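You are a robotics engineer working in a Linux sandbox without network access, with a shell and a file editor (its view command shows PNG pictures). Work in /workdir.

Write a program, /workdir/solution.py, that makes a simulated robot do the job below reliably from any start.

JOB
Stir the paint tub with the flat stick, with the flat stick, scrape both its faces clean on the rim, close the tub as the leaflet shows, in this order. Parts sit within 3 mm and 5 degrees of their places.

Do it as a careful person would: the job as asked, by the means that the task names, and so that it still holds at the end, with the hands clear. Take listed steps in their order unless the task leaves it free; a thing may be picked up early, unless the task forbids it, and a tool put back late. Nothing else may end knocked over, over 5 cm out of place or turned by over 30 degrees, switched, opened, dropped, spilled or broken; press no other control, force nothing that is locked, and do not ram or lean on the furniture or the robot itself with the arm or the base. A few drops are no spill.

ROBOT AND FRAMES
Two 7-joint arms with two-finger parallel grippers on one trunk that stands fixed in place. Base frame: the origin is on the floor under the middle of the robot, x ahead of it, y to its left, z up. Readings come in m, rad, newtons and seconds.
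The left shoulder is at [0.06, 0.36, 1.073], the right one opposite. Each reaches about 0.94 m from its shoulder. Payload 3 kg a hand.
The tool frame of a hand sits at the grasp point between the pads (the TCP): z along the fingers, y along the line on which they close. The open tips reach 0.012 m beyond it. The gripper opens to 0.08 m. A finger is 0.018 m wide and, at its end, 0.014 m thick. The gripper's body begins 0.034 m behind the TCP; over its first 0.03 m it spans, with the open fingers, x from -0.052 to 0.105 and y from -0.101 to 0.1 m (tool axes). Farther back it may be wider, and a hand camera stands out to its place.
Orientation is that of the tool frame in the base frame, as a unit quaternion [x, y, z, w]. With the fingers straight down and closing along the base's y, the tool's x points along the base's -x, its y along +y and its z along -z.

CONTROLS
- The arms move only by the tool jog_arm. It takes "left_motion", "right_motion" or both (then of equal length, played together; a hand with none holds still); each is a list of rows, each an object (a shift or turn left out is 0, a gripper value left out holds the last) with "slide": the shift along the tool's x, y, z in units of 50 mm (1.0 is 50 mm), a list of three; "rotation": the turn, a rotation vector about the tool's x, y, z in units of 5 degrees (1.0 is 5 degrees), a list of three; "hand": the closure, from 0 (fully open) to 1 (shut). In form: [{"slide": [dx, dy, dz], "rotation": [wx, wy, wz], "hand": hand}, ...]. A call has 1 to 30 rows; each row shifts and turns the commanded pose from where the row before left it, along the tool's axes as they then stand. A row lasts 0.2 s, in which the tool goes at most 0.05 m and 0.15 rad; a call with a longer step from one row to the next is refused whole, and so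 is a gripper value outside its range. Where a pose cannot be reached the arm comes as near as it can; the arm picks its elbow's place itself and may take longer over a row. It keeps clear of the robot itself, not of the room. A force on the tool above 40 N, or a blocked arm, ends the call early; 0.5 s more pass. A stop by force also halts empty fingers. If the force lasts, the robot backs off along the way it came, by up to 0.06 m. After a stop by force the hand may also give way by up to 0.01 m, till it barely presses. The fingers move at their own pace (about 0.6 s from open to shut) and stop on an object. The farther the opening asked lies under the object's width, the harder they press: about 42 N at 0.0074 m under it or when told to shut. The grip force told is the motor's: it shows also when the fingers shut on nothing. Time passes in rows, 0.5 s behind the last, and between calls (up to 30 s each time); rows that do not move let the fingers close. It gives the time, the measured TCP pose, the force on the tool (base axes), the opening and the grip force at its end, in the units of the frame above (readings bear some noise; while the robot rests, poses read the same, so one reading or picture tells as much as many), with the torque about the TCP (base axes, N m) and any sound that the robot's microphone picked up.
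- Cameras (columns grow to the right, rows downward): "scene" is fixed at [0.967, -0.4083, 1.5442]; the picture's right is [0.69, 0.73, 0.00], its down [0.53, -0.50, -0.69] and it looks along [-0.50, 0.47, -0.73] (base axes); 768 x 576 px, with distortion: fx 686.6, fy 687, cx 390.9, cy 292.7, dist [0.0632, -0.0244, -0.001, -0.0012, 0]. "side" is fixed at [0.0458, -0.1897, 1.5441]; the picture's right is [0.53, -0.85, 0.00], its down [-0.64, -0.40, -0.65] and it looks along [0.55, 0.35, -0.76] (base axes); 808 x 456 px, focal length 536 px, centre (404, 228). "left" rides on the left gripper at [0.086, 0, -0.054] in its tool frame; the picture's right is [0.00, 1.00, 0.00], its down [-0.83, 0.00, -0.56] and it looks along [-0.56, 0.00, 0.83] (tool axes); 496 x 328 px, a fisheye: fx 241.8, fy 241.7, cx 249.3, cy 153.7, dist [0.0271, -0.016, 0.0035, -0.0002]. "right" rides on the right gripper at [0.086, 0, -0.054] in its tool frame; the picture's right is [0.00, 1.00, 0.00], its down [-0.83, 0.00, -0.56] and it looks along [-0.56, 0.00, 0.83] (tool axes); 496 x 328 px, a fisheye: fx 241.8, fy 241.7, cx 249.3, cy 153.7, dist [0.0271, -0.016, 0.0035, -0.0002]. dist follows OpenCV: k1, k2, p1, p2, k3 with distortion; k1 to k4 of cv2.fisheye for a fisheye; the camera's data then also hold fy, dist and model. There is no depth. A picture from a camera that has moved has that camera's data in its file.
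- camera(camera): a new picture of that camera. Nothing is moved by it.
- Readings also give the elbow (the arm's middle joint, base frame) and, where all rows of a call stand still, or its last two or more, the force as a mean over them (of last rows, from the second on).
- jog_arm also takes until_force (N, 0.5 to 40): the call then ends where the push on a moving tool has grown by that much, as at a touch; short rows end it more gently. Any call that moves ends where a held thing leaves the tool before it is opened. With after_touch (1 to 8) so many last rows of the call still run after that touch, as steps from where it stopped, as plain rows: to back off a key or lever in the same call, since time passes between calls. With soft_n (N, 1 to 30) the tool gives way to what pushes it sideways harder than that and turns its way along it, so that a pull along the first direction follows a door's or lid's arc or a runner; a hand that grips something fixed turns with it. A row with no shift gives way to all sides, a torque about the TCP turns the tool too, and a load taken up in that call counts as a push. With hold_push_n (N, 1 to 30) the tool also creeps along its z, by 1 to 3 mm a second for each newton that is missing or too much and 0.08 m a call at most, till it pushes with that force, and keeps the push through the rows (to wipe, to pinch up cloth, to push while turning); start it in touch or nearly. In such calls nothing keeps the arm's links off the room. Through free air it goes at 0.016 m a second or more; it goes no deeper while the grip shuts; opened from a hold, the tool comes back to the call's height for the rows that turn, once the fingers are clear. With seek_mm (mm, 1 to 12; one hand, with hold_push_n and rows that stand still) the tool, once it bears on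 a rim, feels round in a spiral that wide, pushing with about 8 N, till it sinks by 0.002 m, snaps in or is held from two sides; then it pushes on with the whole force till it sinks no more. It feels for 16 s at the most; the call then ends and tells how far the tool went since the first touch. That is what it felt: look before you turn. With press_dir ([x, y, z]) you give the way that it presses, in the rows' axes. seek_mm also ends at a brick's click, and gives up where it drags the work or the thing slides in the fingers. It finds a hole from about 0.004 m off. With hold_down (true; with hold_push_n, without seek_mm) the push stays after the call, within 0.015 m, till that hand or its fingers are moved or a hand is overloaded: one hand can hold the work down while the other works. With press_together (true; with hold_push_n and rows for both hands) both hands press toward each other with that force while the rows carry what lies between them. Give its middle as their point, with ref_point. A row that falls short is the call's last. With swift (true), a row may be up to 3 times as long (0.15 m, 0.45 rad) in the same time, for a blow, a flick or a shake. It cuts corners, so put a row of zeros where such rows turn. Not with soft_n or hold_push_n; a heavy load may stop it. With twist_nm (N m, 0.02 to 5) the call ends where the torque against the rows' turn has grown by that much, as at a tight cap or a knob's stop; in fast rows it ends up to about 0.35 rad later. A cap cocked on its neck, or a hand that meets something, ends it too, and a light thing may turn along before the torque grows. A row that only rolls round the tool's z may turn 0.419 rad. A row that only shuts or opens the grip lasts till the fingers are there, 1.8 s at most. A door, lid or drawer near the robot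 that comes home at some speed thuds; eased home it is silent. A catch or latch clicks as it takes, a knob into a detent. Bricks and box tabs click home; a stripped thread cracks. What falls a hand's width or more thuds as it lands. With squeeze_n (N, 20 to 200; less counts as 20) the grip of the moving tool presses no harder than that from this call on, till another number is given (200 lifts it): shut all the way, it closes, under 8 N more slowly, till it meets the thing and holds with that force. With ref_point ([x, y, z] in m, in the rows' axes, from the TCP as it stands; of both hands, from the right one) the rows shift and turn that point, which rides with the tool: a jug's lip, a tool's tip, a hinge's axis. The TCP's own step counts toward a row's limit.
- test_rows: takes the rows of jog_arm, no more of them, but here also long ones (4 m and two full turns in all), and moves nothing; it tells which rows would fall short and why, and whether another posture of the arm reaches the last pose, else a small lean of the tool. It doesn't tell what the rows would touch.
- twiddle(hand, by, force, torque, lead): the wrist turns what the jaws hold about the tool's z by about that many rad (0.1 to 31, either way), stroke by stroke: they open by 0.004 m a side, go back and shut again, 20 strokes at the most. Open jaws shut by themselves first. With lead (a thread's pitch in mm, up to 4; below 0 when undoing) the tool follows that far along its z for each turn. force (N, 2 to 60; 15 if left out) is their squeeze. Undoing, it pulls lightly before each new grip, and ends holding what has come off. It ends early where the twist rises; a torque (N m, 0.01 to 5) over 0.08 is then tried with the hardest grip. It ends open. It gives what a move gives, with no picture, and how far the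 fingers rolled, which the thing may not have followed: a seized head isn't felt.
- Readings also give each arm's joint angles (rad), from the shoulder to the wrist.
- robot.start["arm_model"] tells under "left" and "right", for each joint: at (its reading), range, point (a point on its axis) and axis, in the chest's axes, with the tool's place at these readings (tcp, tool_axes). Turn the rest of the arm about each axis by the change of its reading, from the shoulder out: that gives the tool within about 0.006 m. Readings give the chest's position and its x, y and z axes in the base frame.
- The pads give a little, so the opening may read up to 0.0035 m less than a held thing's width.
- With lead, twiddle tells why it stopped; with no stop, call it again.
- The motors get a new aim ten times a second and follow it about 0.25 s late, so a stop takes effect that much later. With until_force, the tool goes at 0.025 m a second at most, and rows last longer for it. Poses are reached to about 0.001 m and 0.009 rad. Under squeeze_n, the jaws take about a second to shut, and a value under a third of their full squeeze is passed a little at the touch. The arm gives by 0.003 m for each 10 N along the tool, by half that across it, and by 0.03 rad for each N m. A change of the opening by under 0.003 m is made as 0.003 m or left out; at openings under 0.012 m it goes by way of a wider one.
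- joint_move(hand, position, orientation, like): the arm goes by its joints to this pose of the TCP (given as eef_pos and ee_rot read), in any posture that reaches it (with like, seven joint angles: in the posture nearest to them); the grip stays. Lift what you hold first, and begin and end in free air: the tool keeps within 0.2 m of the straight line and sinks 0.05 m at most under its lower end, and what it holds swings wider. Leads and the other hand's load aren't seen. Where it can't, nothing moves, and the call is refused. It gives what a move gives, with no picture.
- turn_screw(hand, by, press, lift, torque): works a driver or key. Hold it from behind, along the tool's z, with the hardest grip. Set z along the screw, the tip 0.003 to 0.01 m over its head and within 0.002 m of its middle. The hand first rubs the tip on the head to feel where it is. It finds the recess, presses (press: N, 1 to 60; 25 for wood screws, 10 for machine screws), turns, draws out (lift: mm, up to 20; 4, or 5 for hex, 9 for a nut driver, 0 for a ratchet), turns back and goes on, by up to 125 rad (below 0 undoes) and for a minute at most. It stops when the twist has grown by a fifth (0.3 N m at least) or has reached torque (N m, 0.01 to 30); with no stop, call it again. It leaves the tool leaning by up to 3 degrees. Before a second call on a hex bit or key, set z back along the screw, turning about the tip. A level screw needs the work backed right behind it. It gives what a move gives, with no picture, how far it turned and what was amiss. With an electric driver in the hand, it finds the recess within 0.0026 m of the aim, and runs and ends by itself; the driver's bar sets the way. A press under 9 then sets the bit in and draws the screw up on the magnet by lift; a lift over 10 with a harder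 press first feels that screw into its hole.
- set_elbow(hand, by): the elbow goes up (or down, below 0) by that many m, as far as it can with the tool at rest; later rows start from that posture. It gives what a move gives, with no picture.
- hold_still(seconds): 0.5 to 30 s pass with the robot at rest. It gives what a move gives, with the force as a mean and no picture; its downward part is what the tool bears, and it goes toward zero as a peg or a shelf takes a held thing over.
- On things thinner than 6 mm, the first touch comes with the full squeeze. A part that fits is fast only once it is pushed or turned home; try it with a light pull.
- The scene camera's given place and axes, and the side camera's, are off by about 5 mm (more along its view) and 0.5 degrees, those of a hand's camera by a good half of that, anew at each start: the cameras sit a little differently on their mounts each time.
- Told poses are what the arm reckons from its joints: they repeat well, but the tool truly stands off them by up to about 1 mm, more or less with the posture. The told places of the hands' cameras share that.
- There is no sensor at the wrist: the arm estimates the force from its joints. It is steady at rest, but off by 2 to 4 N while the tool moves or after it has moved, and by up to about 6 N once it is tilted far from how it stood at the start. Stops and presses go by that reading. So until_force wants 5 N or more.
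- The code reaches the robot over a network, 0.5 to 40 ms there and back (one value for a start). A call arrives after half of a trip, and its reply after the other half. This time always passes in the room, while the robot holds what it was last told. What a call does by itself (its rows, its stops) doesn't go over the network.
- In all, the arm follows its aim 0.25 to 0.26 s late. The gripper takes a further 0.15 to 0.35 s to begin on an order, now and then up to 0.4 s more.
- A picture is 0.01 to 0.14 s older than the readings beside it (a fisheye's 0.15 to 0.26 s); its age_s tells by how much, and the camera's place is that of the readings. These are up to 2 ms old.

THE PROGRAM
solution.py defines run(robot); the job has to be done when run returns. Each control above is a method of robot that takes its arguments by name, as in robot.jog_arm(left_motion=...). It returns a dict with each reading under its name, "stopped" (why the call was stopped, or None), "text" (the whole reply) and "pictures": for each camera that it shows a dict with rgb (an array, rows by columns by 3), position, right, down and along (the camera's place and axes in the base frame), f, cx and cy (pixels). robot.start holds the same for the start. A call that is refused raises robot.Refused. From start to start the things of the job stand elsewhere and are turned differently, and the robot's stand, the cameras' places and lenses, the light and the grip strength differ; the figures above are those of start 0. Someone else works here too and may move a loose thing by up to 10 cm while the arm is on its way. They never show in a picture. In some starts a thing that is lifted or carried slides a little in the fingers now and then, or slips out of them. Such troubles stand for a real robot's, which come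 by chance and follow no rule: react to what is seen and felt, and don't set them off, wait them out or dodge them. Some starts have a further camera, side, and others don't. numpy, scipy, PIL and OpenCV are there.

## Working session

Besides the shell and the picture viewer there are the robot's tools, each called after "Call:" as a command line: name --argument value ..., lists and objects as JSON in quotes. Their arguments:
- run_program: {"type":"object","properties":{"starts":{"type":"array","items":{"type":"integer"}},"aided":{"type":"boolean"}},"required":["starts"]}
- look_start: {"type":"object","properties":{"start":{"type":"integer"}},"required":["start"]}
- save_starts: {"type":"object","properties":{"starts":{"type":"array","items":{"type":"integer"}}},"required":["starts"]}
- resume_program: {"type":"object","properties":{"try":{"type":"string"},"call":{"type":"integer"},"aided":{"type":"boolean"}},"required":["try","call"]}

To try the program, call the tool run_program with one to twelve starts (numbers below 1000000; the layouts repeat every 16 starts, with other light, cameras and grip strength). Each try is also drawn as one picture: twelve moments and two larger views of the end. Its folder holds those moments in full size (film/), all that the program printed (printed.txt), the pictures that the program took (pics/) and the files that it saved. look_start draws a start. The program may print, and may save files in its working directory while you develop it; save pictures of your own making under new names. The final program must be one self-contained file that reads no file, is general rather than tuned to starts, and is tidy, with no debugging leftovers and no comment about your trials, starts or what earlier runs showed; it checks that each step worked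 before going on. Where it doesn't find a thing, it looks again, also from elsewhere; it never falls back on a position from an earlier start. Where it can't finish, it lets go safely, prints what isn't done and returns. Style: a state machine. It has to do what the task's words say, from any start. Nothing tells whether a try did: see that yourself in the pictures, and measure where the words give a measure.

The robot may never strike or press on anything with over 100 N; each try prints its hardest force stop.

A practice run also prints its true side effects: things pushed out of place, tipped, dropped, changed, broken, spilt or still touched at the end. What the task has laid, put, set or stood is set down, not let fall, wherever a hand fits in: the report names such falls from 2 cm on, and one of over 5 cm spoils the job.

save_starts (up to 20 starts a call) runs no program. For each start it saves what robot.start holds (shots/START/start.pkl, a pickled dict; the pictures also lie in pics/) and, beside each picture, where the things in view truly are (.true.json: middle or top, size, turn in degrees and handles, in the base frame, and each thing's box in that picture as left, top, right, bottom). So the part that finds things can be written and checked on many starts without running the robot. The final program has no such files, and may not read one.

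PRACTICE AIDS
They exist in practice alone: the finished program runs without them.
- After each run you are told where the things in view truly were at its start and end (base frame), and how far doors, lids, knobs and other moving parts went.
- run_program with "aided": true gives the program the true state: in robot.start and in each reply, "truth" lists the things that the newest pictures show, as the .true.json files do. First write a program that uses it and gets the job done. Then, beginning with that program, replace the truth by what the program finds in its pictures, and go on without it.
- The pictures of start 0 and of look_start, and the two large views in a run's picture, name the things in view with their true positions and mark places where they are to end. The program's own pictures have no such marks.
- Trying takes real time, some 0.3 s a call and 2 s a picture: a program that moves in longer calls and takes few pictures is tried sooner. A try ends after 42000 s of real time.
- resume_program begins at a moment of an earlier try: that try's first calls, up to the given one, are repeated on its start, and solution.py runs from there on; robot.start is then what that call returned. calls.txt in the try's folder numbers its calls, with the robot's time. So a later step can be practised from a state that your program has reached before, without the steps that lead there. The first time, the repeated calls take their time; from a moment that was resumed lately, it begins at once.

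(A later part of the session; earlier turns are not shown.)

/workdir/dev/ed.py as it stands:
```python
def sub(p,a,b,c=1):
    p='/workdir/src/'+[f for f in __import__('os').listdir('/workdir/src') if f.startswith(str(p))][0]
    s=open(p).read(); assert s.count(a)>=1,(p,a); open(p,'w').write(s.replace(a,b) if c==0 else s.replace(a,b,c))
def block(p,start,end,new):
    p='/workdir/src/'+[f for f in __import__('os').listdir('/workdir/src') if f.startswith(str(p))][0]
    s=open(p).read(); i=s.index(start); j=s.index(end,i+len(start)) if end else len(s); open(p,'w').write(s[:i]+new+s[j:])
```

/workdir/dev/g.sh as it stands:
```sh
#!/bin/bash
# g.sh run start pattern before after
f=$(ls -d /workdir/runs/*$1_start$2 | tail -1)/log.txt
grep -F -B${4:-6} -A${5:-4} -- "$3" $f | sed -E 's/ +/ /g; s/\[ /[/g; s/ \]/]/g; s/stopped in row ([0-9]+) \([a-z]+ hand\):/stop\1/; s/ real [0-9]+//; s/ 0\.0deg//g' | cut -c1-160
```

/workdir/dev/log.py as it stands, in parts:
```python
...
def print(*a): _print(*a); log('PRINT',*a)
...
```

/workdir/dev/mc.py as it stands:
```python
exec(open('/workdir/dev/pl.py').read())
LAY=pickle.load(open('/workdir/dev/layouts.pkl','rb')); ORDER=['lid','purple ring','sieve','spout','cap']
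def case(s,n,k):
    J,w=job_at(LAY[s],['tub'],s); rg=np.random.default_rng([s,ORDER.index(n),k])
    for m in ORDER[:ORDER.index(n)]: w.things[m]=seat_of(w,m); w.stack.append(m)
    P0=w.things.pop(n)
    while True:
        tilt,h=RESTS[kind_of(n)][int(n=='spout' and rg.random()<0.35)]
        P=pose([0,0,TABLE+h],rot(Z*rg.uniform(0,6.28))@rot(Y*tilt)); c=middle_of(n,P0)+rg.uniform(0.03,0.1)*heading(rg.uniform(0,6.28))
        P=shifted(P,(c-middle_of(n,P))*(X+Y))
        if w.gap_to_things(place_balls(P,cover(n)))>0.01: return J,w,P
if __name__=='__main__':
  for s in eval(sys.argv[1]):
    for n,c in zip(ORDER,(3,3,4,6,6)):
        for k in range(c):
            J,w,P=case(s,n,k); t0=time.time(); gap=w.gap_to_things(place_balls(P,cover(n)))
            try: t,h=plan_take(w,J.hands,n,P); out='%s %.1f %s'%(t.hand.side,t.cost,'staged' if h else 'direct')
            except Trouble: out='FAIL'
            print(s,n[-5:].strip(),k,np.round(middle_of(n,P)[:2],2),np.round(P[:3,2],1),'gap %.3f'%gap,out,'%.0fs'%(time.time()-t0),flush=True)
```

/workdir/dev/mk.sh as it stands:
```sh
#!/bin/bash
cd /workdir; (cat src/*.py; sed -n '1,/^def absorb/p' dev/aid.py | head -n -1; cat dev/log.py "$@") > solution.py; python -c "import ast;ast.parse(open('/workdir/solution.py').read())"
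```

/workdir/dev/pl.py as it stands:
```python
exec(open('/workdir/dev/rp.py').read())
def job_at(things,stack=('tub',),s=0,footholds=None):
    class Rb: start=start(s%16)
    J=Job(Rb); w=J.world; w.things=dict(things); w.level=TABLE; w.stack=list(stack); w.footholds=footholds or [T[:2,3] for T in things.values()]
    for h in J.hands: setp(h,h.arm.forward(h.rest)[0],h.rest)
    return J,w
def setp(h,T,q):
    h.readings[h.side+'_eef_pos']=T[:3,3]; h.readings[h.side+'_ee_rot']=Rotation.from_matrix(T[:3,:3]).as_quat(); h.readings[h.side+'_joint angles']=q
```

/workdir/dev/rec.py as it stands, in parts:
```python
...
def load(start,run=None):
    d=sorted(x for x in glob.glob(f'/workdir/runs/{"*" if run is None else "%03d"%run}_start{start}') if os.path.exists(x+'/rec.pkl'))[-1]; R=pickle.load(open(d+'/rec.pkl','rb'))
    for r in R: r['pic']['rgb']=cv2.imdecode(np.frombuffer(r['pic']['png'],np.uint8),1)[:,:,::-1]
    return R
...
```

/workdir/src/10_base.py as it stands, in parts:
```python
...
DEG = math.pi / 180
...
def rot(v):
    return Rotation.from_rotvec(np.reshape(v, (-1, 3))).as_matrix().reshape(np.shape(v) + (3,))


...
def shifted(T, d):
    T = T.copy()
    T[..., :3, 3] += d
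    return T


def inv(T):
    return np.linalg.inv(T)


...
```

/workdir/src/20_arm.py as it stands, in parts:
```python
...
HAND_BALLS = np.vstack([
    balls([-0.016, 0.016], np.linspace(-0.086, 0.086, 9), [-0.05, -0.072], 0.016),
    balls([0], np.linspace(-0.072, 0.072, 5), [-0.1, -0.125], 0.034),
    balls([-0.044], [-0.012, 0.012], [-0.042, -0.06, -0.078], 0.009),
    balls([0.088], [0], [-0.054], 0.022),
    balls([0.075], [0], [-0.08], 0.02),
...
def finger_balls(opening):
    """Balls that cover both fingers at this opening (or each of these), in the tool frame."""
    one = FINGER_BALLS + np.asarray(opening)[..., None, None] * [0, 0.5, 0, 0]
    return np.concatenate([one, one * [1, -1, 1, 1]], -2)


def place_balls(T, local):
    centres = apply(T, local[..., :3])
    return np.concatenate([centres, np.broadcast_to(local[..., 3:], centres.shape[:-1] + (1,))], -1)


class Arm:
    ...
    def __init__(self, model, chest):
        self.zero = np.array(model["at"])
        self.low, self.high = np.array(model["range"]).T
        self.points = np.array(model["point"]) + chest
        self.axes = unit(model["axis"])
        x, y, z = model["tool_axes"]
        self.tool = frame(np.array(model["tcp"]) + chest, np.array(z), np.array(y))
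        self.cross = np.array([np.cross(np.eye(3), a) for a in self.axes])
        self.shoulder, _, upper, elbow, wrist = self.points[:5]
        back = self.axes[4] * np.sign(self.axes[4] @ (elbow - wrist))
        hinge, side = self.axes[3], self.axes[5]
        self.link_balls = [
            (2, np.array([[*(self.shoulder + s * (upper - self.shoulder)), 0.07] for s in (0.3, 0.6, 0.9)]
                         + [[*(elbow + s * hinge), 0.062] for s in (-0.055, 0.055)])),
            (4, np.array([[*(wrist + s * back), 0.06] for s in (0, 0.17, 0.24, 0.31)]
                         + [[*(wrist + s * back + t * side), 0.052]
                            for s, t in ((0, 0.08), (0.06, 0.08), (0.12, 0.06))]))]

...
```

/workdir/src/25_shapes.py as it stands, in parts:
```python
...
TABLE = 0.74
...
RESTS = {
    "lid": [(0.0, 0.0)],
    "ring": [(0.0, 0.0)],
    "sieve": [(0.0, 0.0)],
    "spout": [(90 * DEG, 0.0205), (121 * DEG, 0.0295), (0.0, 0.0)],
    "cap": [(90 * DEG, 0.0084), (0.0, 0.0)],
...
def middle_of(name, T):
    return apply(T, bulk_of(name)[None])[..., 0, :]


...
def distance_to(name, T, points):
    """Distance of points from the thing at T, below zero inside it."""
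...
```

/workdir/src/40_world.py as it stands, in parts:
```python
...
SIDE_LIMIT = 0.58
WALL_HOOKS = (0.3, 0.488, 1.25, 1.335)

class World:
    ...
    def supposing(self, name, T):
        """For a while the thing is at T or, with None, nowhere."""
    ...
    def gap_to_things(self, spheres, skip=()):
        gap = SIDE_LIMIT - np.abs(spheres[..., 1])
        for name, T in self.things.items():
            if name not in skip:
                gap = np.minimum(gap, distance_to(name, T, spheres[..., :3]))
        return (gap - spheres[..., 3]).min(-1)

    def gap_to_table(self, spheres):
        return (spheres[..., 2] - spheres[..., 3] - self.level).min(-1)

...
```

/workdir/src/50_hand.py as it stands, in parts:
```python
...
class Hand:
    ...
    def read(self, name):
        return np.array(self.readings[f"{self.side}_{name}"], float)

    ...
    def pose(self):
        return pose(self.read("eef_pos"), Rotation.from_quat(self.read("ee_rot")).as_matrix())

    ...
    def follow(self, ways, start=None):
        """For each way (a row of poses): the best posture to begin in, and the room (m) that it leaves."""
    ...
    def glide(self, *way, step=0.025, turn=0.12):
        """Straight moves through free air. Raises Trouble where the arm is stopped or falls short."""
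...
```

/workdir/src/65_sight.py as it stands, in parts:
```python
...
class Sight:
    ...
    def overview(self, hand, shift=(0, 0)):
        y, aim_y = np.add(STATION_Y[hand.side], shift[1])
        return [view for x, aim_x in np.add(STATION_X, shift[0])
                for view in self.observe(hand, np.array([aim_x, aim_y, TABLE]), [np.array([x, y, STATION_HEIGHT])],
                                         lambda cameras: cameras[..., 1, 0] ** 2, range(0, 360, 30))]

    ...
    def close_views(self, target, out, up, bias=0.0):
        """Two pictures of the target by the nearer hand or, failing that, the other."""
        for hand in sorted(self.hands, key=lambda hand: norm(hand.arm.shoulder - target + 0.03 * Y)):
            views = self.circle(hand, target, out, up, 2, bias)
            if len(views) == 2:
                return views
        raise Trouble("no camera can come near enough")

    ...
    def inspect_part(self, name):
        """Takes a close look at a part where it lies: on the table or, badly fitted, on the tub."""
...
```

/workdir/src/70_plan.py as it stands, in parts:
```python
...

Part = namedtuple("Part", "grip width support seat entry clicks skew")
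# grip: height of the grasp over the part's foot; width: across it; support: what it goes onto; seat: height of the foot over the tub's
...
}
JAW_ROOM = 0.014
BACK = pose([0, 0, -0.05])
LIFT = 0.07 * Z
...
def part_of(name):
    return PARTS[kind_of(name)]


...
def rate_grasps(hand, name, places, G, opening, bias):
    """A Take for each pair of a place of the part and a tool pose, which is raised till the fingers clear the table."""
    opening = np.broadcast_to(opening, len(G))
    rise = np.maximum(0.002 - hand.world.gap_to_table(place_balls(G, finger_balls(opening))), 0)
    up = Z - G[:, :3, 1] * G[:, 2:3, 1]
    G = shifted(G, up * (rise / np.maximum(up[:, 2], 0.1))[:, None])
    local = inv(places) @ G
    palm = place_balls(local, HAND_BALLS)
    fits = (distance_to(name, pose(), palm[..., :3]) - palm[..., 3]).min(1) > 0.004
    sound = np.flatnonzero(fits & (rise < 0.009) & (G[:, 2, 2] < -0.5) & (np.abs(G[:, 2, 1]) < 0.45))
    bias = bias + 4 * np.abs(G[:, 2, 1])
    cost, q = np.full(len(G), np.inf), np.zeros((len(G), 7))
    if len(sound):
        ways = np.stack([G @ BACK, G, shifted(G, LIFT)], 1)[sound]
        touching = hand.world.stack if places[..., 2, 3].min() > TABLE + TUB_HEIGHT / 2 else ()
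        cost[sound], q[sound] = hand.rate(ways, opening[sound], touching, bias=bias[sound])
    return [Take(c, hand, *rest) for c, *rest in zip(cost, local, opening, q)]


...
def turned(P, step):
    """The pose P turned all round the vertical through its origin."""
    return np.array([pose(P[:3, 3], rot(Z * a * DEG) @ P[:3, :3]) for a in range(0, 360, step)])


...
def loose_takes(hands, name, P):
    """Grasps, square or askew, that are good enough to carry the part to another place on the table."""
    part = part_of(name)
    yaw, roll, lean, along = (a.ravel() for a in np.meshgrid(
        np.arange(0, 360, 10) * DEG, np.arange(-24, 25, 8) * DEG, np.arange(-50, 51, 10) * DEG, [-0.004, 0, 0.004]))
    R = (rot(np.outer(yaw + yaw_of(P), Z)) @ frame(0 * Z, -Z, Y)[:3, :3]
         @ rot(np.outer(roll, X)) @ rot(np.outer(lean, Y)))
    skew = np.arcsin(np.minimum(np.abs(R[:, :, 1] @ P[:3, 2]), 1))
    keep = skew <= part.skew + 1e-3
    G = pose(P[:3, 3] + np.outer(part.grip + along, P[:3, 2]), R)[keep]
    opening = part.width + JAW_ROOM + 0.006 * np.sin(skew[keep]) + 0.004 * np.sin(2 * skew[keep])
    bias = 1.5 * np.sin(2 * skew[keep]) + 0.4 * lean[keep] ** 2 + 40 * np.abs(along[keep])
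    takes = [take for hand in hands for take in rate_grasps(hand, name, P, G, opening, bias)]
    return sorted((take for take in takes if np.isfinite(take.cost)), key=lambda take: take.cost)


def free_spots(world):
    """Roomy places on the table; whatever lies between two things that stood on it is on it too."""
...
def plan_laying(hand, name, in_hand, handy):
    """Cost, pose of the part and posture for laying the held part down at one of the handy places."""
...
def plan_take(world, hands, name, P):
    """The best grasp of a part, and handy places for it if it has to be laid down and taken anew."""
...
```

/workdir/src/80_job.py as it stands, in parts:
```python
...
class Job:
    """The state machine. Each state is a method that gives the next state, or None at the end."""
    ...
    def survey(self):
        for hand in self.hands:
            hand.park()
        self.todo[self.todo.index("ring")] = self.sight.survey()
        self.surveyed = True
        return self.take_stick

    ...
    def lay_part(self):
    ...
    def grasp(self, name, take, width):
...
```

View /workdir/my/m.png

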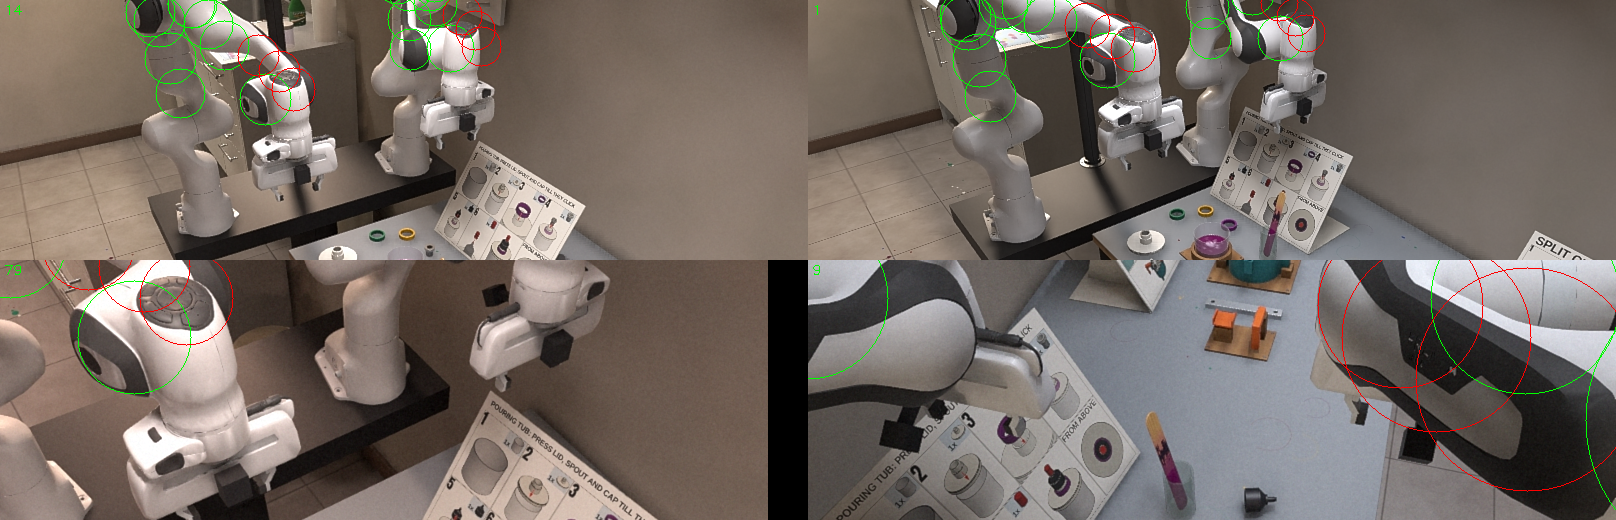

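```bash
cd /workdir; python - <<'E'
exec(open('/workdir/dev/ed.py').read())
sub(20,"np.array([[*(wrist + s * back), 0.06] for s in (0, 0.17, 0.24, 0.31)]","np.array([[*wrist, 0.066]] + [[*(wrist + s * back), 0.06] for s in (0.17, 0.24, 0.31)]")
sub(40,"(0.3, 0.488","(0.25, 0.488")
E
grep -h FAIL /tmp/mc?.txt | awk '{print $1,$2,$3}' > dev/hard.txt; cat > /tmp/r6.py <<'E'
__name__='x'
exec(open('/workdir/dev/mc.py').read())
cases=[l.split() for l in open('/workdir/dev/hard.txt')]+[('69','spout','0')]
for s,n,k in cases[int(sys.argv[1])::2]:
    s,k=int(s),int(k); n='purple ring' if n=='ring' else n
    if s==69: R=load(69,27); J,w=job_at(R[83]['things'],['tub','lid','purple ring','sieve'],s,[T[:2,3] for T in R[12]['things'].values()]); P=w.things.pop(n)
    else: J,w,P=case(s,n,k)
    t0=time.time()
    try: t,h=plan_take(w,J.hands,n,P); out='%s %.1f %s'%(t.hand.side,t.cost,'staged' if h else 'direct')
    except Trouble: out='FAIL loose %d'%len(loose_takes(J.hands,n,P))
    near=sorted((round(float(distance_to(m,T,middle_of(n,P)[None])[0]),3),m) for m,T in w.things.items())[:2]
    print(s,n,k,np.round(middle_of(n,P)[:2],2),np.round(P[:3,2],1),near,out,'%.0fs'%(time.time()-t0),flush=True)
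E
export OMP_NUM_THREADS=1; python /tmp/r6.py 0 & python /tmp/r6.py 1; wait
```

```text
6 cap 1 [0.85 0.16] [-0.8  0.6  0. ] [(0.069, 'leaflet'), (0.101, 'glass')] left 7.9 staged 4s
8 spout 1 [0.71 0.25] [ 0.2  0.8 -0.5] [(0.048, 'tub'), (0.054, 'glass')] FAIL loose 20 5s
2 purple ring 0 [0.8  0.03] [0. 0. 1.] [(0.038, 'glass'), (0.043, 'stick')] FAIL loose 0 13s
6 cap 5 [0.78 0.12] [-0.2 -1.   0. ] [(0.05, 'glass'), (0.067, 'stick')] FAIL loose 0 4s
8 spout 2 [0.74 0.28] [ 1.  -0.1  0. ] [(0.055, 'glass'), (0.068, 'leaflet')] FAIL loose 0 5s
10 sieve 0 [ 0.93 -0.02] [0. 0. 1.] [(0.174, 'spout'), (0.278, 'leaflet')] FAIL loose 0 22s
3 cap 1 [ 0.68 -0.05] [0.8 0.6 0. ] [(0.032, 'glass'), (0.04, 'stick')] FAIL loose 0 4s
11 cap 4 [0.65 0.15] [ 0.4 -0.9  0. ] [(0.05, 'glass'), (0.067, 'stick')] FAIL loose 0 4s
10 sieve 2 [0.89 0.02] [0. 0. 1.] [(0.153, 'spout'), (0.239, 'leaflet')] FAIL loose 0 21s
13 spout 3 [0.92 0.02] [ 0.7 -0.5 -0.5] [(0.125, 'glass'), (0.135, 'stick')] FAIL loose 0 7s
13 cap 1 [0.76 0.21] [-0.3 -1.   0. ] [(0.048, 'leaflet'), (0.073, 'glass')] FAIL loose 0 4s
5 spout 4 [ 0.9  -0.04] [-0.  1.  0.] [(0.23, 'glass'), (0.242, 'stick')] FAIL loose 0 7s
13 cap 3 [0.76 0.14] [ 0.9 -0.4  0. ] [(0.029, 'tub'), (0.043, 'glass')] FAIL loose 0 4s
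13 spout 0 [0.78 0.08] [0.3 1.  0. ] [(0.032, 'tub'), (0.043, 'glass')] FAIL loose 0 5s
13 spout 4 [0.88 0.07] [0.6 0.8 0. ] [(0.064, 'glass'), (0.073, 'stick')] FAIL loose 0 6s
13 cap 2 [0.79 0.21] [-0.4  0.9  0. ] [(0.046, 'leaflet'), (0.062, 'glass')] FAIL loose 0 4s
69 spout 0 [0.86 0.02] [-0.6 -0.6 -0.5] [(0.2, 'glass'), (0.215, 'stick')] left 6.1 staged 5s
```

```bash
cd /workdir; cat > /tmp/r7.py <<'E'
__name__='x'
exec(open('/workdir/dev/mc.py').read())
cases=[l.split() for l in open('/workdir/dev/hard.txt')]
Rm=Rotation.random(40000,random_state=0).as_matrix(); Rm=Rm[(Rm[:,2,2]<-0.25)&(np.abs(Rm[:,2,1])<0.6)]
for s,n,k in cases[int(sys.argv[1])::2]:
    s,k=int(s),int(k); n='purple ring' if n=='ring' else n
    J,w,P=case(s,n,k); part=part_of(n); op=part.width+0.014
    G=pose(P[:3,3]+part.grip*P[:3,2],Rm); rise=np.maximum(0.002-w.gap_to_table(place_balls(G,finger_balls(op))),0); G=shifted(G,np.outer(rise,Z))
    gap=np.minimum(w.gap(place_balls(G,HAND_BALLS)),w.gap_to_things(place_balls(G,finger_balls(op)))); ok=np.flatnonzero((gap>0.003)&(rise<0.012))[:1500]; out=f'{s} {n} {k} free {len(ok)}'
    for h in J.hands:
        if not len(ok): break
        q,room=h.follow(G[ok][:,None]); i=ok[room>0.002]; skew=np.arcsin(np.abs(G[i,:3,1]@P[:3,2]))/DEG; out+=f' | {h.side} {len(i)}'
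        if len(i): j=i[skew.argmin()]; out+=' skew %.0f tilt %.0f roll %.0f rise %.1f; min tilt %.0f'%(skew.min(),math.acos(-G[j,2,2])/DEG,math.asin(G[j,2,1])/DEG,rise[j]*1000,np.arccos(-G[i,2,2]).min()/DEG)
    print(out,flush=True)
E
export OMP_NUM_THREADS=1; python /tmp/r7.py 0 & python /tmp/r7.py 1; wait
```

```text
2 purple ring 0 free 75 | left 0 | right 6 skew 10 tilt 27 roll -10 rise 9.6; min tilt 26
6 cap 1 free 685 | left 3 skew 48 tilt 8 roll -1 rise 7.1; min tilt 8 | right 0
6 cap 5 free 82 | left 18 skew 20 tilt 15 roll -6 rise 9.5; min tilt 15 | right 0
8 spout 2 free 62 | left 20 skew 18 tilt 20 roll 11 rise 2.3; min tilt 16 | right 0
8 spout 1 free 146 | left 89 skew 2 tilt 39 roll -26 rise 10.4; min tilt 7 | right 0
10 sieve 2 free 1500 | left 0 | right 0
10 sieve 0 free 1500 | left 0 | right 0
3 cap 1 free 12 | left 0 | right 12 skew 26 tilt 38 roll -7 rise 10.7; min tilt 30
11 cap 4 free 104 | left 73 skew 1 tilt 21 roll 5 rise 9.3; min tilt 15 | right 41 skew 1 tilt 21 roll 5 rise 9.3; min tilt 17
5 spout 4 free 1500 | left 0 | right 0
13 spout 0 free 26 | left 11 skew 39 tilt 28 roll -19 rise 6.7; min tilt 13 | right 9 skew 32 tilt 32 roll -26 rise 10.7; min tilt 24
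13 spout 3 free 1500 | left 0 | right 0
13 cap 1 free 43 | left 8 skew 23 tilt 12 roll -12 rise 10.9; min tilt 1 | right 0
13 spout 4 free 1388 | left 0 | right 0
13 cap 3 free 1 | left 0 | right 0
13 cap 2 free 3 | left 0 | right 0
```

```bash
cd /workdir; dev/g.sh 028 74 "left the tool" 2 7 | grep -v "tub 0\|glass 0"; grep -h "pale_share" runs/02[78]*/log.txt | awk '{printf $2" "}'; echo; grep -h "wet_share" runs/02[78]*/log.txt | awk '{printf $2" "}'; echo; for f in runs/02[78]*; do echo -n "${f: -2}: "; grep "stick grip" $f/log.txt | sed -E 's/\[ */[/' | awk '{printf "%s ", $5}' | tr -d ']'; grep -c CHANGED $f/log.txt; done; grep -c "first touch" runs/02[78]*/log.txt | tr '\n' ' '
```

```text
 width 0.0343 grip 28.6
 l t 474.3 [0.596 -0.0667 0.8362] F [-1.2 -1.8 1.1] w 0.0082 stop5 the held thing left 
PRINT Trying again: the left hand was stopped: stop5 the held thing left the tool; the commanded pose is now the measured one.
> recover ['lid'] t 474.3
> review ['lid'] t 474.3
 fit #50-55 lid 0.68 [0.5949 -0.0667 0.74] err [-0.1 -0.7 0.5]
> take_part ['lid'] t 499.0
 fit #56-57 lid 0.69 [0.5945 -0.0662 0.74] err [-0.5 -0.2 0.5]
--
 width 0.035 grip 28.5
 l t 534.9 [0.5948 -0.0664 0.8371] F [0.5 -0.2 1.3] w 0.0248 stop5 the held thing left 
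PRINT Trying again: the left hand was stopped: stop5 the held thing left the tool; the commanded pose is now the measured one.
> recover ['lid'] t 534.9
> review ['lid'] t 534.9
 fit #60-65 lid 0.64 [0.58 -0.0788 0.74] err [-0. -0.8 0.5]
> take_part ['lid'] t 562.4
 fit #66-67 lid 0.68 [0.5796 -0.0783 0.74] err [-0.4 -0.3 0.5]
0.000 0.000 0.000 0.000 0.000 0.000 0.000 0.000 0.000 0.000 0.000 0.000 0.000 0.000 0.000 0.000 
0.000 0.000 0.000 0.000 0.000 0.000 0.000 0.000 0.000 0.000 0.000 0.000 0.000 0.000 0.000 0.000 0.000 0.000 0.000 0.000 0.000 0.000 0.000 0.000 0.000 0.000 0.000 0.000 0.000 0.000 0.000 0.000 
65: 192.3 192.3 172. 172. 172. 172. 172. 172. 172. 172. 172. 172. 0
66: 172. 172. 172. 172. 172. 172. 172. 172. 172. 172. 172. 172. 0
67: 172. 172. 172. 172. 172. 172. 172. 172. 172. 172. 172. 172. 0
68: 172. 172. 172. 172. 172. 172. 172. 172. 172. 172. 172. 0
69: 172. 172. 172. 172. 172. 172. 172. 172. 172. 172. 0
70: 172. 172. 172. 172. 172. 172. 172. 172. 172. 172. 172. 172. 0
71: 172. 172. 172. 172. 172. 172. 172. 172. 172. 172. 172. 0
72: 172. 172. 172. 172. 172. 172. 172. 172. 172. 172. 1
73: 172. 172. 172. 172. 172. 172. 172. 172. 172. 172. 172. 0
74: 172. 172. 172. 172. 172. 172. 172. 172. 172. 172. 172. 172. 0
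75: 172. 172. 172. 172. 172. 172. 172. 172. 172. 172. 172. 172. 0
76: 172. 172. 172. 172. 172. 172. 172. 172. 172. 172. 172. 172. 0
77: 172. 172. 172. 172. 172. 172. 172. 172. 172. 172. 172. 172. 1
78: 172. 172. 172. 172. 172. 172. 172. 172. 172. 172. 172. 172. 0
79: 172. 172. 172. 172. 172. 172. 172. 172. 172. 172. 1
80: 172. 172. 172. 172. 172. 172. 172. 172. 172. 180.8 180.8 0
runs/027_start65/log.txt:1 runs/027_start66/log.txt:0 runs/027_start67/log.txt:0 runs/027_start68/log.txt:0 runs/027_start69/log.txt:0 runs/027_start70/log.txt:0 runs/027_start71/log.txt:0 runs/027_start72/log.txt:0 runs/028_start73/log.txt:0 runs/028_start74/log.txt:0 runs/028_start75/log.txt:1 runs/028_start76/log.txt:1 runs/028_start77/log.txt:0 runs/028_start78/log.txt:0 runs/028_start79/log.txt:0 runs/028_start80/log.txt:0 
```

```bash
cd /workdir; cat > /tmp/e1.py <<'E'
exec(open('/workdir/dev/ed.py').read())
block(70,'Part = namedtuple','JAW_ROOM =','''# grip: height over the part's foot of the grasp for fitting it; waist: that of the grasp for shifting it on the table;
# width: across the grasp; support: what it goes onto; seat: height of its foot over the tub's floor once fitted;
# entry: how far over the seat it can first touch; skew: how far the jaws may stand askew to fetch it, lying,
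# out of a tight spot. In the order of the leaflet.
Part = namedtuple("Part", "grip waist width support seat entry clicks skew")
PARTS = {
    "lid": Part(0.027, 0.027, 0.035, "tub", 0.072, 0.009, True, 0.0),
    "ring": Part(0.0132, 0.0132, 0.048, "lid", 0.0825, 0.031, False, 0.0),
    "sieve": Part(0.034, 0.019, 0.03, "lid", 0.091, 0.023, False, 20 * DEG),
    "spout": Part(0.016, 0.014, 0.041, "lid", 0.101, 0.013, True, 31 * DEG),
    "cap": Part(0.018, 0.0105, 0.017, "spout", 0.137, 0.016, True, 90 * DEG),
}
''')
sub(70,"np.outer(part.grip + along","np.outer(part.waist + along")
sub(70,"(rise < 0.009) &","(rise < 0.009 + 0.005 * np.abs(G[:, 2, 0])) &")
sub(25,'"sieve": [(0.0, 0.0)],','"sieve": [(79 * DEG, 0.0103), (0.0, 0.0), (180 * DEG, 0.0298)],')
E
python /tmp/e1.py; cat > dev/tip.py <<'E'
def _cal(self):
    _JOB[:]=[self]; w=self.world
    keep=RESTS['sieve']; RESTS['sieve']=keep[1:2]; self.survey(); self.todo=['sieve']; rg=np.random.default_rng(int(abs(w.things['sieve'][0,3])*1e7))
    self.sight.inspect_part('sieve'); RESTS['sieve']=keep; P=w.things['sieve']
    with w.supposing('sieve',None):
        handy=[(rg.random()*2,Q) for x,y in free_spots(w) for Q in turned(pose([x,y,TABLE+keep[0][1]],rot(Y*keep[0][0])),30)]
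        for t in loose_takes(self.hands,'sieve',P):
            if abs(t.grasp[2,0])>0.6 and abs(t.grasp[2,1])<0.01 and np.isfinite(plan_laying(t.hand,'sieve',inv(t.grasp),handy)[0]): break
    self.grasp('sieve',t,0.03); self.hand.glide(shifted(self.hand.pose,LIFT*2)); self.handy=handy; self.lay_part()
    for h in self.hands: self.sight.overview(h)
    self.sight.close_views(middle_of('sieve',w.things['sieve']),0.1,0.12)
    print([t for t in self.hand.robot.camera(camera='scene')['truth'] if t['name']=='sieve'])
Job.run=_cal
E
dev/mk.sh dev/tip.py
```

```text
(no output)
```

Call:
run_program --starts '[32,33,34,36,38,41,44,47]' --aided true

```text
start 32: the program ran to its end; ended at 116 s after 68 calls; force stops 0; side effects: tub sieve is still touched; picture: runs/031_start32/film.png
truly, at the start (base frame, m): flat stick middle [0.682, 0.089, 0.849], turned -80.0 degrees; paint tub middle [0.56, 0.018, 0.786], turned 0.0 degrees; purple ring middle [0.409, 0.037, 0.746], turned 7.0 degrees; sieve middle [0.513, 0.142, 0.755], turned -89.0 degrees; tub lid middle [0.416, -0.095, 0.76], turned 171.0 degrees; spout middle [0.774, -0.023, 0.76], turned -125.0 degrees; spout cap middle [0.708, -0.084, 0.748], turned 80.0 degrees; leaflet middle [0.516, 0.347, 0.873], turned -9.0 degrees; yellow ring middle [0.375, 0.133, 0.746], turned 0.0 degrees
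truly, at the end (base frame, m): flat stick middle [0.682, 0.089, 0.849], turned -80.0 degrees; paint tub middle [0.56, 0.018, 0.786], turned 0.0 degrees; purple ring middle [0.409, 0.037, 0.746], turned 7.0 degrees; sieve middle [0.514, 0.141, 0.895], turned -89.0 degrees; tub lid middle [0.416, -0.095, 0.76], turned 171.0 degrees; spout middle [0.774, -0.023, 0.76], turned -125.0 degrees; spout cap middle [0.708, -0.084, 0.748], turned 80.0 degrees; yellow ring middle [0.375, 0.133, 0.746], turned 0.0 degrees; leaflet middle [0.516, 0.347, 0.873], turned -9.0 degrees; drip glass middle [0.685, 0.072, 0.79], turned 10.0 degrees; green ring middle [0.335, 0.053, 0.746], turned 0.0 degrees
Traceback (most recent call last):
  File "solution.py", line 2016, in run
    try: _run(robot)
         ~~~~^^^^^^^
  File "solution.py", line 1938, in run
    Job(robot).run()
    ~~~~~~~~~~~~~~^^
  File "solution.py", line 2028, in _cal
    self.grasp('sieve',t,0.03); self.hand.glide(shifted(self.hand.pose,LIFT*2)); self.handy=handy; self.lay_part()
                                                                                                   ~~~~~~~~~~~~~^^
  File "solution.py", line 1967, in g
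    _JOB[:]=[self]; log('>',name,self.todo[:1],'t',self.hand.readings['time_s'],'real %.0f'%(_t.time()-_T0)); return f(self,*a,**k)
                                                                                                                     ~^^^^^^^^^^^^^
  File "solution.py", line 1720, in lay_part
    raise Trouble(f"no place to lay the {name} down")
<run_path>.Trouble: no place to lay the sieve down

start 33: the program ran to its end; ended at 133 s after 69 calls; force stops 0; side effects: tub sieve is still touched; picture: runs/031_start33/film.png
truly, at the start (base frame, m): flat stick middle [0.61, 0.157, 0.849], turned -89.0 degrees; paint tub middle [0.51, 0.018, 0.786], turned 0.0 degrees; purple ring middle [0.426, 0.146, 0.746], turned 44.0 degrees; sieve middle [0.66, -0.087, 0.755], turned -91.0 degrees; tub lid middle [0.349, -0.099, 0.76], turned -83.0 degrees; spout middle [0.807, -0.066, 0.76], turned 177.0 degrees; spout cap middle [0.773, 0.062, 0.748], turned 60.0 degrees; leaflet middle [0.451, 0.318, 0.873], turned 5.0 degrees; drip glass middle [0.61, 0.14, 0.79], turned 1.0 degrees
truly, at the end (base frame, m): flat stick middle [0.61, 0.157, 0.849], turned -89.0 degrees; paint tub middle [0.51, 0.018, 0.786], turned 0.0 degrees; purple ring middle [0.426, 0.146, 0.746], turned 44.0 degrees; sieve middle [0.66, -0.087, 0.895], turned -91.0 degrees; tub lid middle [0.349, -0.099, 0.76], turned -83.0 degrees; spout middle [0.807, -0.066, 0.76], turned 177.0 degrees; spout cap middle [0.773, 0.062, 0.748], turned 60.0 degrees; drip glass middle [0.61, 0.14, 0.79], turned 1.0 degrees; green ring middle [0.285, 0.053, 0.746], turned 0.0 degrees; yellow ring middle [0.325, 0.133, 0.746], turned 0.0 degrees
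Traceback (most recent call last):
  File "solution.py", line 2016, in run
    try: _run(robot)
         ~~~~^^^^^^^
  File "solution.py", line 1938, in run
    Job(robot).run()
    ~~~~~~~~~~~~~~^^
  File "solution.py", line 2028, in _cal
    self.grasp('sieve',t,0.03); self.hand.glide(shifted(self.hand.pose,LIFT*2)); self.handy=handy; self.lay_part()
                                                                                                   ~~~~~~~~~~~~~^^
  File "solution.py", line 1967, in g
    _JOB[:]=[self]; log('>',name,self.todo[:1],'t',self.hand.readings['time_s'],'real %.0f'%(_t.time()-_T0)); return f(self,*a,**k)
                                                                                                                     ~^^^^^^^^^^^^^
  File "solution.py", line 1720, in lay_part
    raise Trouble(f"no place to lay the {name} down")
<run_path>.Trouble: no place to lay the sieve down

start 34: the program ran to its end; ended at 139 s after 74 calls; force stops 0; side effects: tub sieve is still touched; picture: runs/031_start34/film.png
truly, at the start (base frame, m): flat stick middle [0.797, 0.105, 0.849], turned -73.0 degrees; paint tub middle [0.66, 0.068, 0.786], turned 0.0 degrees; purple ring middle [0.779, -0.059, 0.746], turned 153.0 degrees; sieve middle [0.667, -0.057, 0.755], turned -94.0 degrees; tub lid middle [0.466, -0.066, 0.76], turned 112.0 degrees; spout middle [0.511, 0.087, 0.76], turned 61.0 degrees; spout cap middle [0.545, 0.163, 0.748], turned -99.0 degrees; leaflet middle [0.674, 0.381, 0.873], turned 12.0 degrees; yellow ring middle [0.475, 0.183, 0.746], turned 0.0 degrees
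truly, at the end (base frame, m): flat stick middle [0.797, 0.105, 0.849], turned -73.0 degrees; paint tub middle [0.66, 0.068, 0.786], turned 0.0 degrees; purple ring middle [0.779, -0.059, 0.746], turned 153.0 degrees; sieve middle [0.667, -0.057, 0.895], turned -93.0 degrees; tub lid middle [0.466, -0.066, 0.76], turned 112.0 degrees; spout middle [0.511, 0.087, 0.76], turned 61.0 degrees; spout cap middle [0.545, 0.163, 0.748], turned -99.0 degrees; drip glass middle [0.802, 0.089, 0.79], turned 17.0 degrees; green ring middle [0.435, 0.103, 0.746], turned 0.0 degrees; yellow ring middle [0.475, 0.183, 0.746], turned 0.0 degrees; leaflet middle [0.674, 0.381, 0.873], turned 12.0 degrees
Traceback (most recent call last):
  File "solution.py", line 2016, in run
    try: _run(robot)
         ~~~~^^^^^^^
  File "solution.py", line 1938, in run
    Job(robot).run()
    ~~~~~~~~~~~~~~^^
  File "solution.py", line 2028, in _cal
    self.grasp('sieve',t,0.03); self.hand.glide(shifted(self.hand.pose,LIFT*2)); self.handy=handy; self.lay_part()
                                                                                                   ~~~~~~~~~~~~~^^
  File "solution.py", line 1967, in g
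    _JOB[:]=[self]; log('>',name,self.todo[:1],'t',self.hand.readings['time_s'],'real %.0f'%(_t.time()-_T0)); return f(self,*a,**k)
                                                                                                                     ~^^^^^^^^^^^^^
  File "solution.py", line 1720, in lay_part
    raise Trouble(f"no place to lay the {name} down")
<run_path>.Trouble: no place to lay the sieve down

start 36: the program ran to its end; ended at 139 s after 74 calls; force stops 0; side effects: tub sieve is still touched; picture: runs/031_start36/film.png
truly, at the start (base frame, m): flat stick middle [0.793, 0.121, 0.849], turned -89.0 degrees; paint tub middle [0.61, 0.118, 0.786], turned 0.0 degrees; purple ring middle [0.549, 0.231, 0.746], turned 130.0 degrees; sieve middle [0.615, 0.002, 0.755], turned -155.0 degrees; tub lid middle [0.415, -0.008, 0.76], turned -122.0 degrees; spout middle [0.81, 0.01, 0.76], turned -135.0 degrees; spout cap middle [0.575, -0.062, 0.748], turned -178.0 degrees; leaflet middle [0.591, 0.434, 0.873], turned 1.0 degrees; yellow ring middle [0.425, 0.233, 0.746], turned 0.0 degrees; green ring middle [0.385, 0.153, 0.746], turned 0.0 degrees; drip glass middle [0.793, 0.104, 0.79], turned 1.0 degrees
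truly, at the end (base frame, m): flat stick middle [0.793, 0.121, 0.849], turned -89.0 degrees; paint tub middle [0.61, 0.118, 0.786], turned 0.0 degrees; purple ring middle [0.549, 0.231, 0.746], turned 130.0 degrees; sieve middle [0.613, 0.003, 0.896], turned -157.0 degrees; tub lid middle [0.415, -0.008, 0.76], turned -122.0 degrees; spout middle [0.81, 0.01, 0.76], turned -135.0 degrees; spout cap middle [0.575, -0.062, 0.748], turned -178.0 degrees; drip glass middle [0.793, 0.104, 0.79], turned 1.0 degrees; green ring middle [0.385, 0.153, 0.746], turned 0.0 degrees; yellow ring middle [0.425, 0.233, 0.746], turned 0.0 degrees; leaflet middle [0.591, 0.434, 0.873], turned 1.0 degrees
Traceback (most recent call last):
  File "solution.py", line 2016, in run
    try: _run(robot)
         ~~~~^^^^^^^
  File "solution.py", line 1938, in run
    Job(robot).run()
    ~~~~~~~~~~~~~~^^
  File "solution.py", line 2028, in _cal
    self.grasp('sieve',t,0.03); self.hand.glide(shifted(self.hand.pose,LIFT*2)); self.handy=handy; self.lay_part()
                                                                                                   ~~~~~~~~~~~~~^^
  File "solution.py", line 1967, in g
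    _JOB[:]=[self]; log('>',name,self.todo[:1],'t',self.hand.readings['time_s'],'real %.0f'%(_t.time()-_T0)); return f(self,*a,**k)
                                                                                                                     ~^^^^^^^^^^^^^
  File "solution.py", line 1720, in lay_part
    raise Trouble(f"no place to lay the {name} down")
<run_path>.Trouble: no place to lay the sieve down

start 38: the program ran to its end; ended at 129 s after 69 calls; force stops 0; side effects: tub sieve is still touched; picture: runs/031_start38/film.png
truly, at the start (base frame, m): flat stick middle [0.785, 0.066, 0.849], turned -84.0 degrees; paint tub middle [0.61, 0.018, 0.786], turned 0.0 degrees; purple ring middle [0.473, 0.012, 0.746], turned -171.0 degrees; sieve middle [0.549, 0.163, 0.755], turned -96.0 degrees; tub lid middle [0.563, -0.122, 0.76], turned -63.0 degrees; spout middle [0.778, -0.113, 0.76], turned 31.0 degrees; spout cap middle [0.775, 0.164, 0.748], turned 142.0 degrees; leaflet middle [0.564, 0.309, 0.873], turned 2.0 degrees; green ring middle [0.385, 0.053, 0.746], turned 0.0 degrees; yellow ring middle [0.425, 0.133, 0.746], turned 0.0 degrees
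truly, at the end (base frame, m): flat stick middle [0.785, 0.066, 0.849], turned -84.0 degrees; paint tub middle [0.61, 0.018, 0.786], turned 0.0 degrees; purple ring middle [0.473, 0.012, 0.746], turned -171.0 degrees; sieve middle [0.551, 0.162, 0.895], turned -95.0 degrees; tub lid middle [0.563, -0.122, 0.76], turned -63.0 degrees; spout middle [0.778, -0.113, 0.76], turned 31.0 degrees; spout cap middle [0.775, 0.164, 0.748], turned 142.0 degrees; leaflet middle [0.564, 0.309, 0.873], turned 2.0 degrees; yellow ring middle [0.425, 0.133, 0.746], turned 0.0 degrees; green ring middle [0.385, 0.053, 0.746], turned 0.0 degrees; drip glass middle [0.787, 0.049, 0.79], turned 6.0 degrees
Traceback (most recent call last):
  File "solution.py", line 2016, in run
    try: _run(robot)
         ~~~~^^^^^^^
  File "solution.py", line 1938, in run
    Job(robot).run()
    ~~~~~~~~~~~~~~^^
  File "solution.py", line 2028, in _cal
    self.grasp('sieve',t,0.03); self.hand.glide(shifted(self.hand.pose,LIFT*2)); self.handy=handy; self.lay_part()
                                                                                                   ~~~~~~~~~~~~~^^
  File "solution.py", line 1967, in g
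    _JOB[:]=[self]; log('>',name,self.todo[:1],'t',self.hand.readings['time_s'],'real %.0f'%(_t.time()-_T0)); return f(self,*a,**k)
                                                                                                                     ~^^^^^^^^^^^^^
  File "solution.py", line 1720, in lay_part
    raise Trouble(f"no place to lay the {name} down")
<run_path>.Trouble: no place to lay the sieve down

start 41: the program ran to its end; ended at 100 s after 51 calls; force stops 0; side effects: none; picture: runs/031_start41/film.png
truly, at the start (base frame, m): flat stick middle [0.671, 0.126, 0.849], turned -105.0 degrees; paint tub middle [0.51, 0.018, 0.786], turned 0.0 degrees; purple ring middle [0.57, 0.148, 0.746], turned -111.0 degrees; sieve middle [0.466, 0.178, 0.755], turned 77.0 degrees; tub lid middle [0.48, -0.134, 0.76], turned 92.0 degrees; spout middle [0.707, -0.015, 0.76], turned -72.0 degrees; spout cap middle [0.65, -0.033, 0.748], turned 78.0 degrees; leaflet middle [0.57, 0.342, 0.873], turned -9.0 degrees; drip glass middle [0.667, 0.109, 0.79], turned -15.0 degrees
truly, at the end (base frame, m): flat stick middle [0.671, 0.126, 0.849], turned -105.0 degrees; paint tub middle [0.51, 0.018, 0.786], turned 0.0 degrees; purple ring middle [0.57, 0.148, 0.746], turned -111.0 degrees; sieve middle [0.412, 0.239, 0.755], turned 78.0 degrees; tub lid middle [0.48, -0.134, 0.76], turned 92.0 degrees; spout middle [0.707, -0.015, 0.76], turned -72.0 degrees; spout cap middle [0.65, -0.033, 0.748], turned 78.0 degrees; yellow ring middle [0.325, 0.133, 0.746], turned 0.0 degrees; leaflet middle [0.57, 0.342, 0.873], turned -9.0 degrees; green ring middle [0.285, 0.053, 0.746], turned 0.0 degrees; drip glass middle [0.667, 0.109,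 0.79], turned -15.0 degrees
Traceback (most recent call last):
  File "solution.py", line 2016, in run
    try: _run(robot)
         ~~~~^^^^^^^
  File "solution.py", line 1938, in run
    Job(robot).run()
    ~~~~~~~~~~~~~~^^
  File "solution.py", line 2023, in _cal
    self.sight.inspect_part('sieve'); RESTS['sieve']=keep; P=w.things['sieve']
    ~~~~~~~~~~~~~~~~~~~~~~~^^^^^^^^^
  File "solution.py", line 1243, in inspect_part
    raise Trouble(f"the {name} is not where it was")
<run_path>.Trouble: the sieve is not where it was

start 44: the program ran to its end; ended at 128 s after 75 calls; force stops 0; side effects: tub sieve is still touched; picture: runs/031_start44/film.png
truly, at the start (base frame, m): flat stick middle [0.531, 0.155, 0.849], turned -89.0 degrees; paint tub middle [0.51, 0.018, 0.786], turned 0.0 degrees; purple ring middle [0.402, 0.149, 0.746], turned 20.0 degrees; sieve middle [0.405, 0.037, 0.755], turned -106.0 degrees; tub lid middle [0.305, -0.044, 0.76], turned -1.0 degrees; spout middle [0.78, 0.045, 0.76], turned -32.0 degrees; spout cap middle [0.69, 0.062, 0.748], turned -165.0 degrees; leaflet middle [0.496, 0.338, 0.873], turned 6.0 degrees; drip glass middle [0.531, 0.138, 0.79], turned 1.0 degrees
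truly, at the end (base frame, m): flat stick middle [0.531, 0.155, 0.849], turned -89.0 degrees; paint tub middle [0.51, 0.018, 0.786], turned 0.0 degrees; purple ring middle [0.402, 0.149, 0.746], turned 20.0 degrees; sieve middle [0.406, 0.038, 0.896], turned -108.0 degrees; tub lid middle [0.305, -0.044, 0.76], turned -1.0 degrees; spout middle [0.78, 0.045, 0.76], turned -32.0 degrees; spout cap middle [0.69, 0.062, 0.748], turned -165.0 degrees; green ring middle [0.285, 0.053, 0.746], turned 0.0 degrees; drip glass middle [0.531, 0.138, 0.79], turned 1.0 degrees; yellow ring middle [0.325, 0.133, 0.746], turned 0.0 degrees; leaflet middle [0.496, 0.338, 0.873], turned 6.0 degrees
Traceback (most recent call last):
  File "solution.py", line 2016, in run
    try: _run(robot)
         ~~~~^^^^^^^
  File "solution.py", line 1938, in run
    Job(robot).run()
    ~~~~~~~~~~~~~~^^
  File "solution.py", line 2028, in _cal
    self.grasp('sieve',t,0.03); self.hand.glide(shifted(self.hand.pose,LIFT*2)); self.handy=handy; self.lay_part()
                                                                                                   ~~~~~~~~~~~~~^^
  File "solution.py", line 1967, in g
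    _JOB[:]=[self]; log('>',name,self.todo[:1],'t',self.hand.readings['time_s'],'real %.0f'%(_t.time()-_T0)); return f(self,*a,**k)
                                                                                                                     ~^^^^^^^^^^^^^
  File "solution.py", line 1720, in lay_part
    raise Trouble(f"no place to lay the {name} down")
<run_path>.Trouble: no place to lay the sieve down

start 47: the program ran to its end; ended at 126 s after 70 calls; force stops 0; side effects: tub sieve is still touched; picture: runs/031_start47/film.png
truly, at the start (base frame, m): flat stick middle [0.773, 0.061, 0.849], turned -100.0 degrees; paint tub middle [0.61, 0.018, 0.786], turned 0.0 degrees; purple ring middle [0.676, -0.119, 0.746], turned -98.0 degrees; sieve middle [0.504, 0.026, 0.755], turned -6.0 degrees; tub lid middle [0.425, -0.095, 0.76], turned -127.0 degrees; spout middle [0.656, 0.142, 0.76], turned -153.0 degrees; spout cap middle [0.532, 0.128, 0.748], turned 121.0 degrees; leaflet middle [0.656, 0.319, 0.873], turned 5.0 degrees; yellow ring middle [0.425, 0.133, 0.746], turned 0.0 degrees
truly, at the end (base frame, m): flat stick middle [0.773, 0.061, 0.849], turned -100.0 degrees; paint tub middle [0.61, 0.018, 0.786], turned 0.0 degrees; purple ring middle [0.676, -0.119, 0.746], turned -98.0 degrees; sieve middle [0.504, 0.025, 0.895], turned -6.0 degrees; tub lid middle [0.425, -0.095, 0.76], turned -127.0 degrees; spout middle [0.656, 0.142, 0.76], turned -153.0 degrees; spout cap middle [0.532, 0.128, 0.748], turned 121.0 degrees; green ring middle [0.385, 0.053, 0.746], turned 0.0 degrees; yellow ring middle [0.425, 0.133, 0.746], turned 0.0 degrees; drip glass middle [0.77, 0.043, 0.79], turned -10.0 degrees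; leaflet middle [0.656, 0.319, 0.873], turned 5.0 degrees
Traceback (most recent call last):
  File "solution.py", line 2016, in run
    try: _run(robot)
         ~~~~^^^^^^^
  File "solution.py", line 1938, in run
    Job(robot).run()
    ~~~~~~~~~~~~~~^^
  File "solution.py", line 2028, in _cal
    self.grasp('sieve',t,0.03); self.hand.glide(shifted(self.hand.pose,LIFT*2)); self.handy=handy; self.lay_part()
                                                                                                   ~~~~~~~~~~~~~^^
  File "solution.py", line 1967, in g
    _JOB[:]=[self]; log('>',name,self.todo[:1],'t',self.hand.readings['time_s'],'real %.0f'%(_t.time()-_T0)); return f(self,*a,**k)
                                                                                                                     ~^^^^^^^^^^^^^
  File "solution.py", line 1720, in lay_part
    raise Trouble(f"no place to lay the {name} down")
<run_path>.Trouble: no place to lay the sieve down
```

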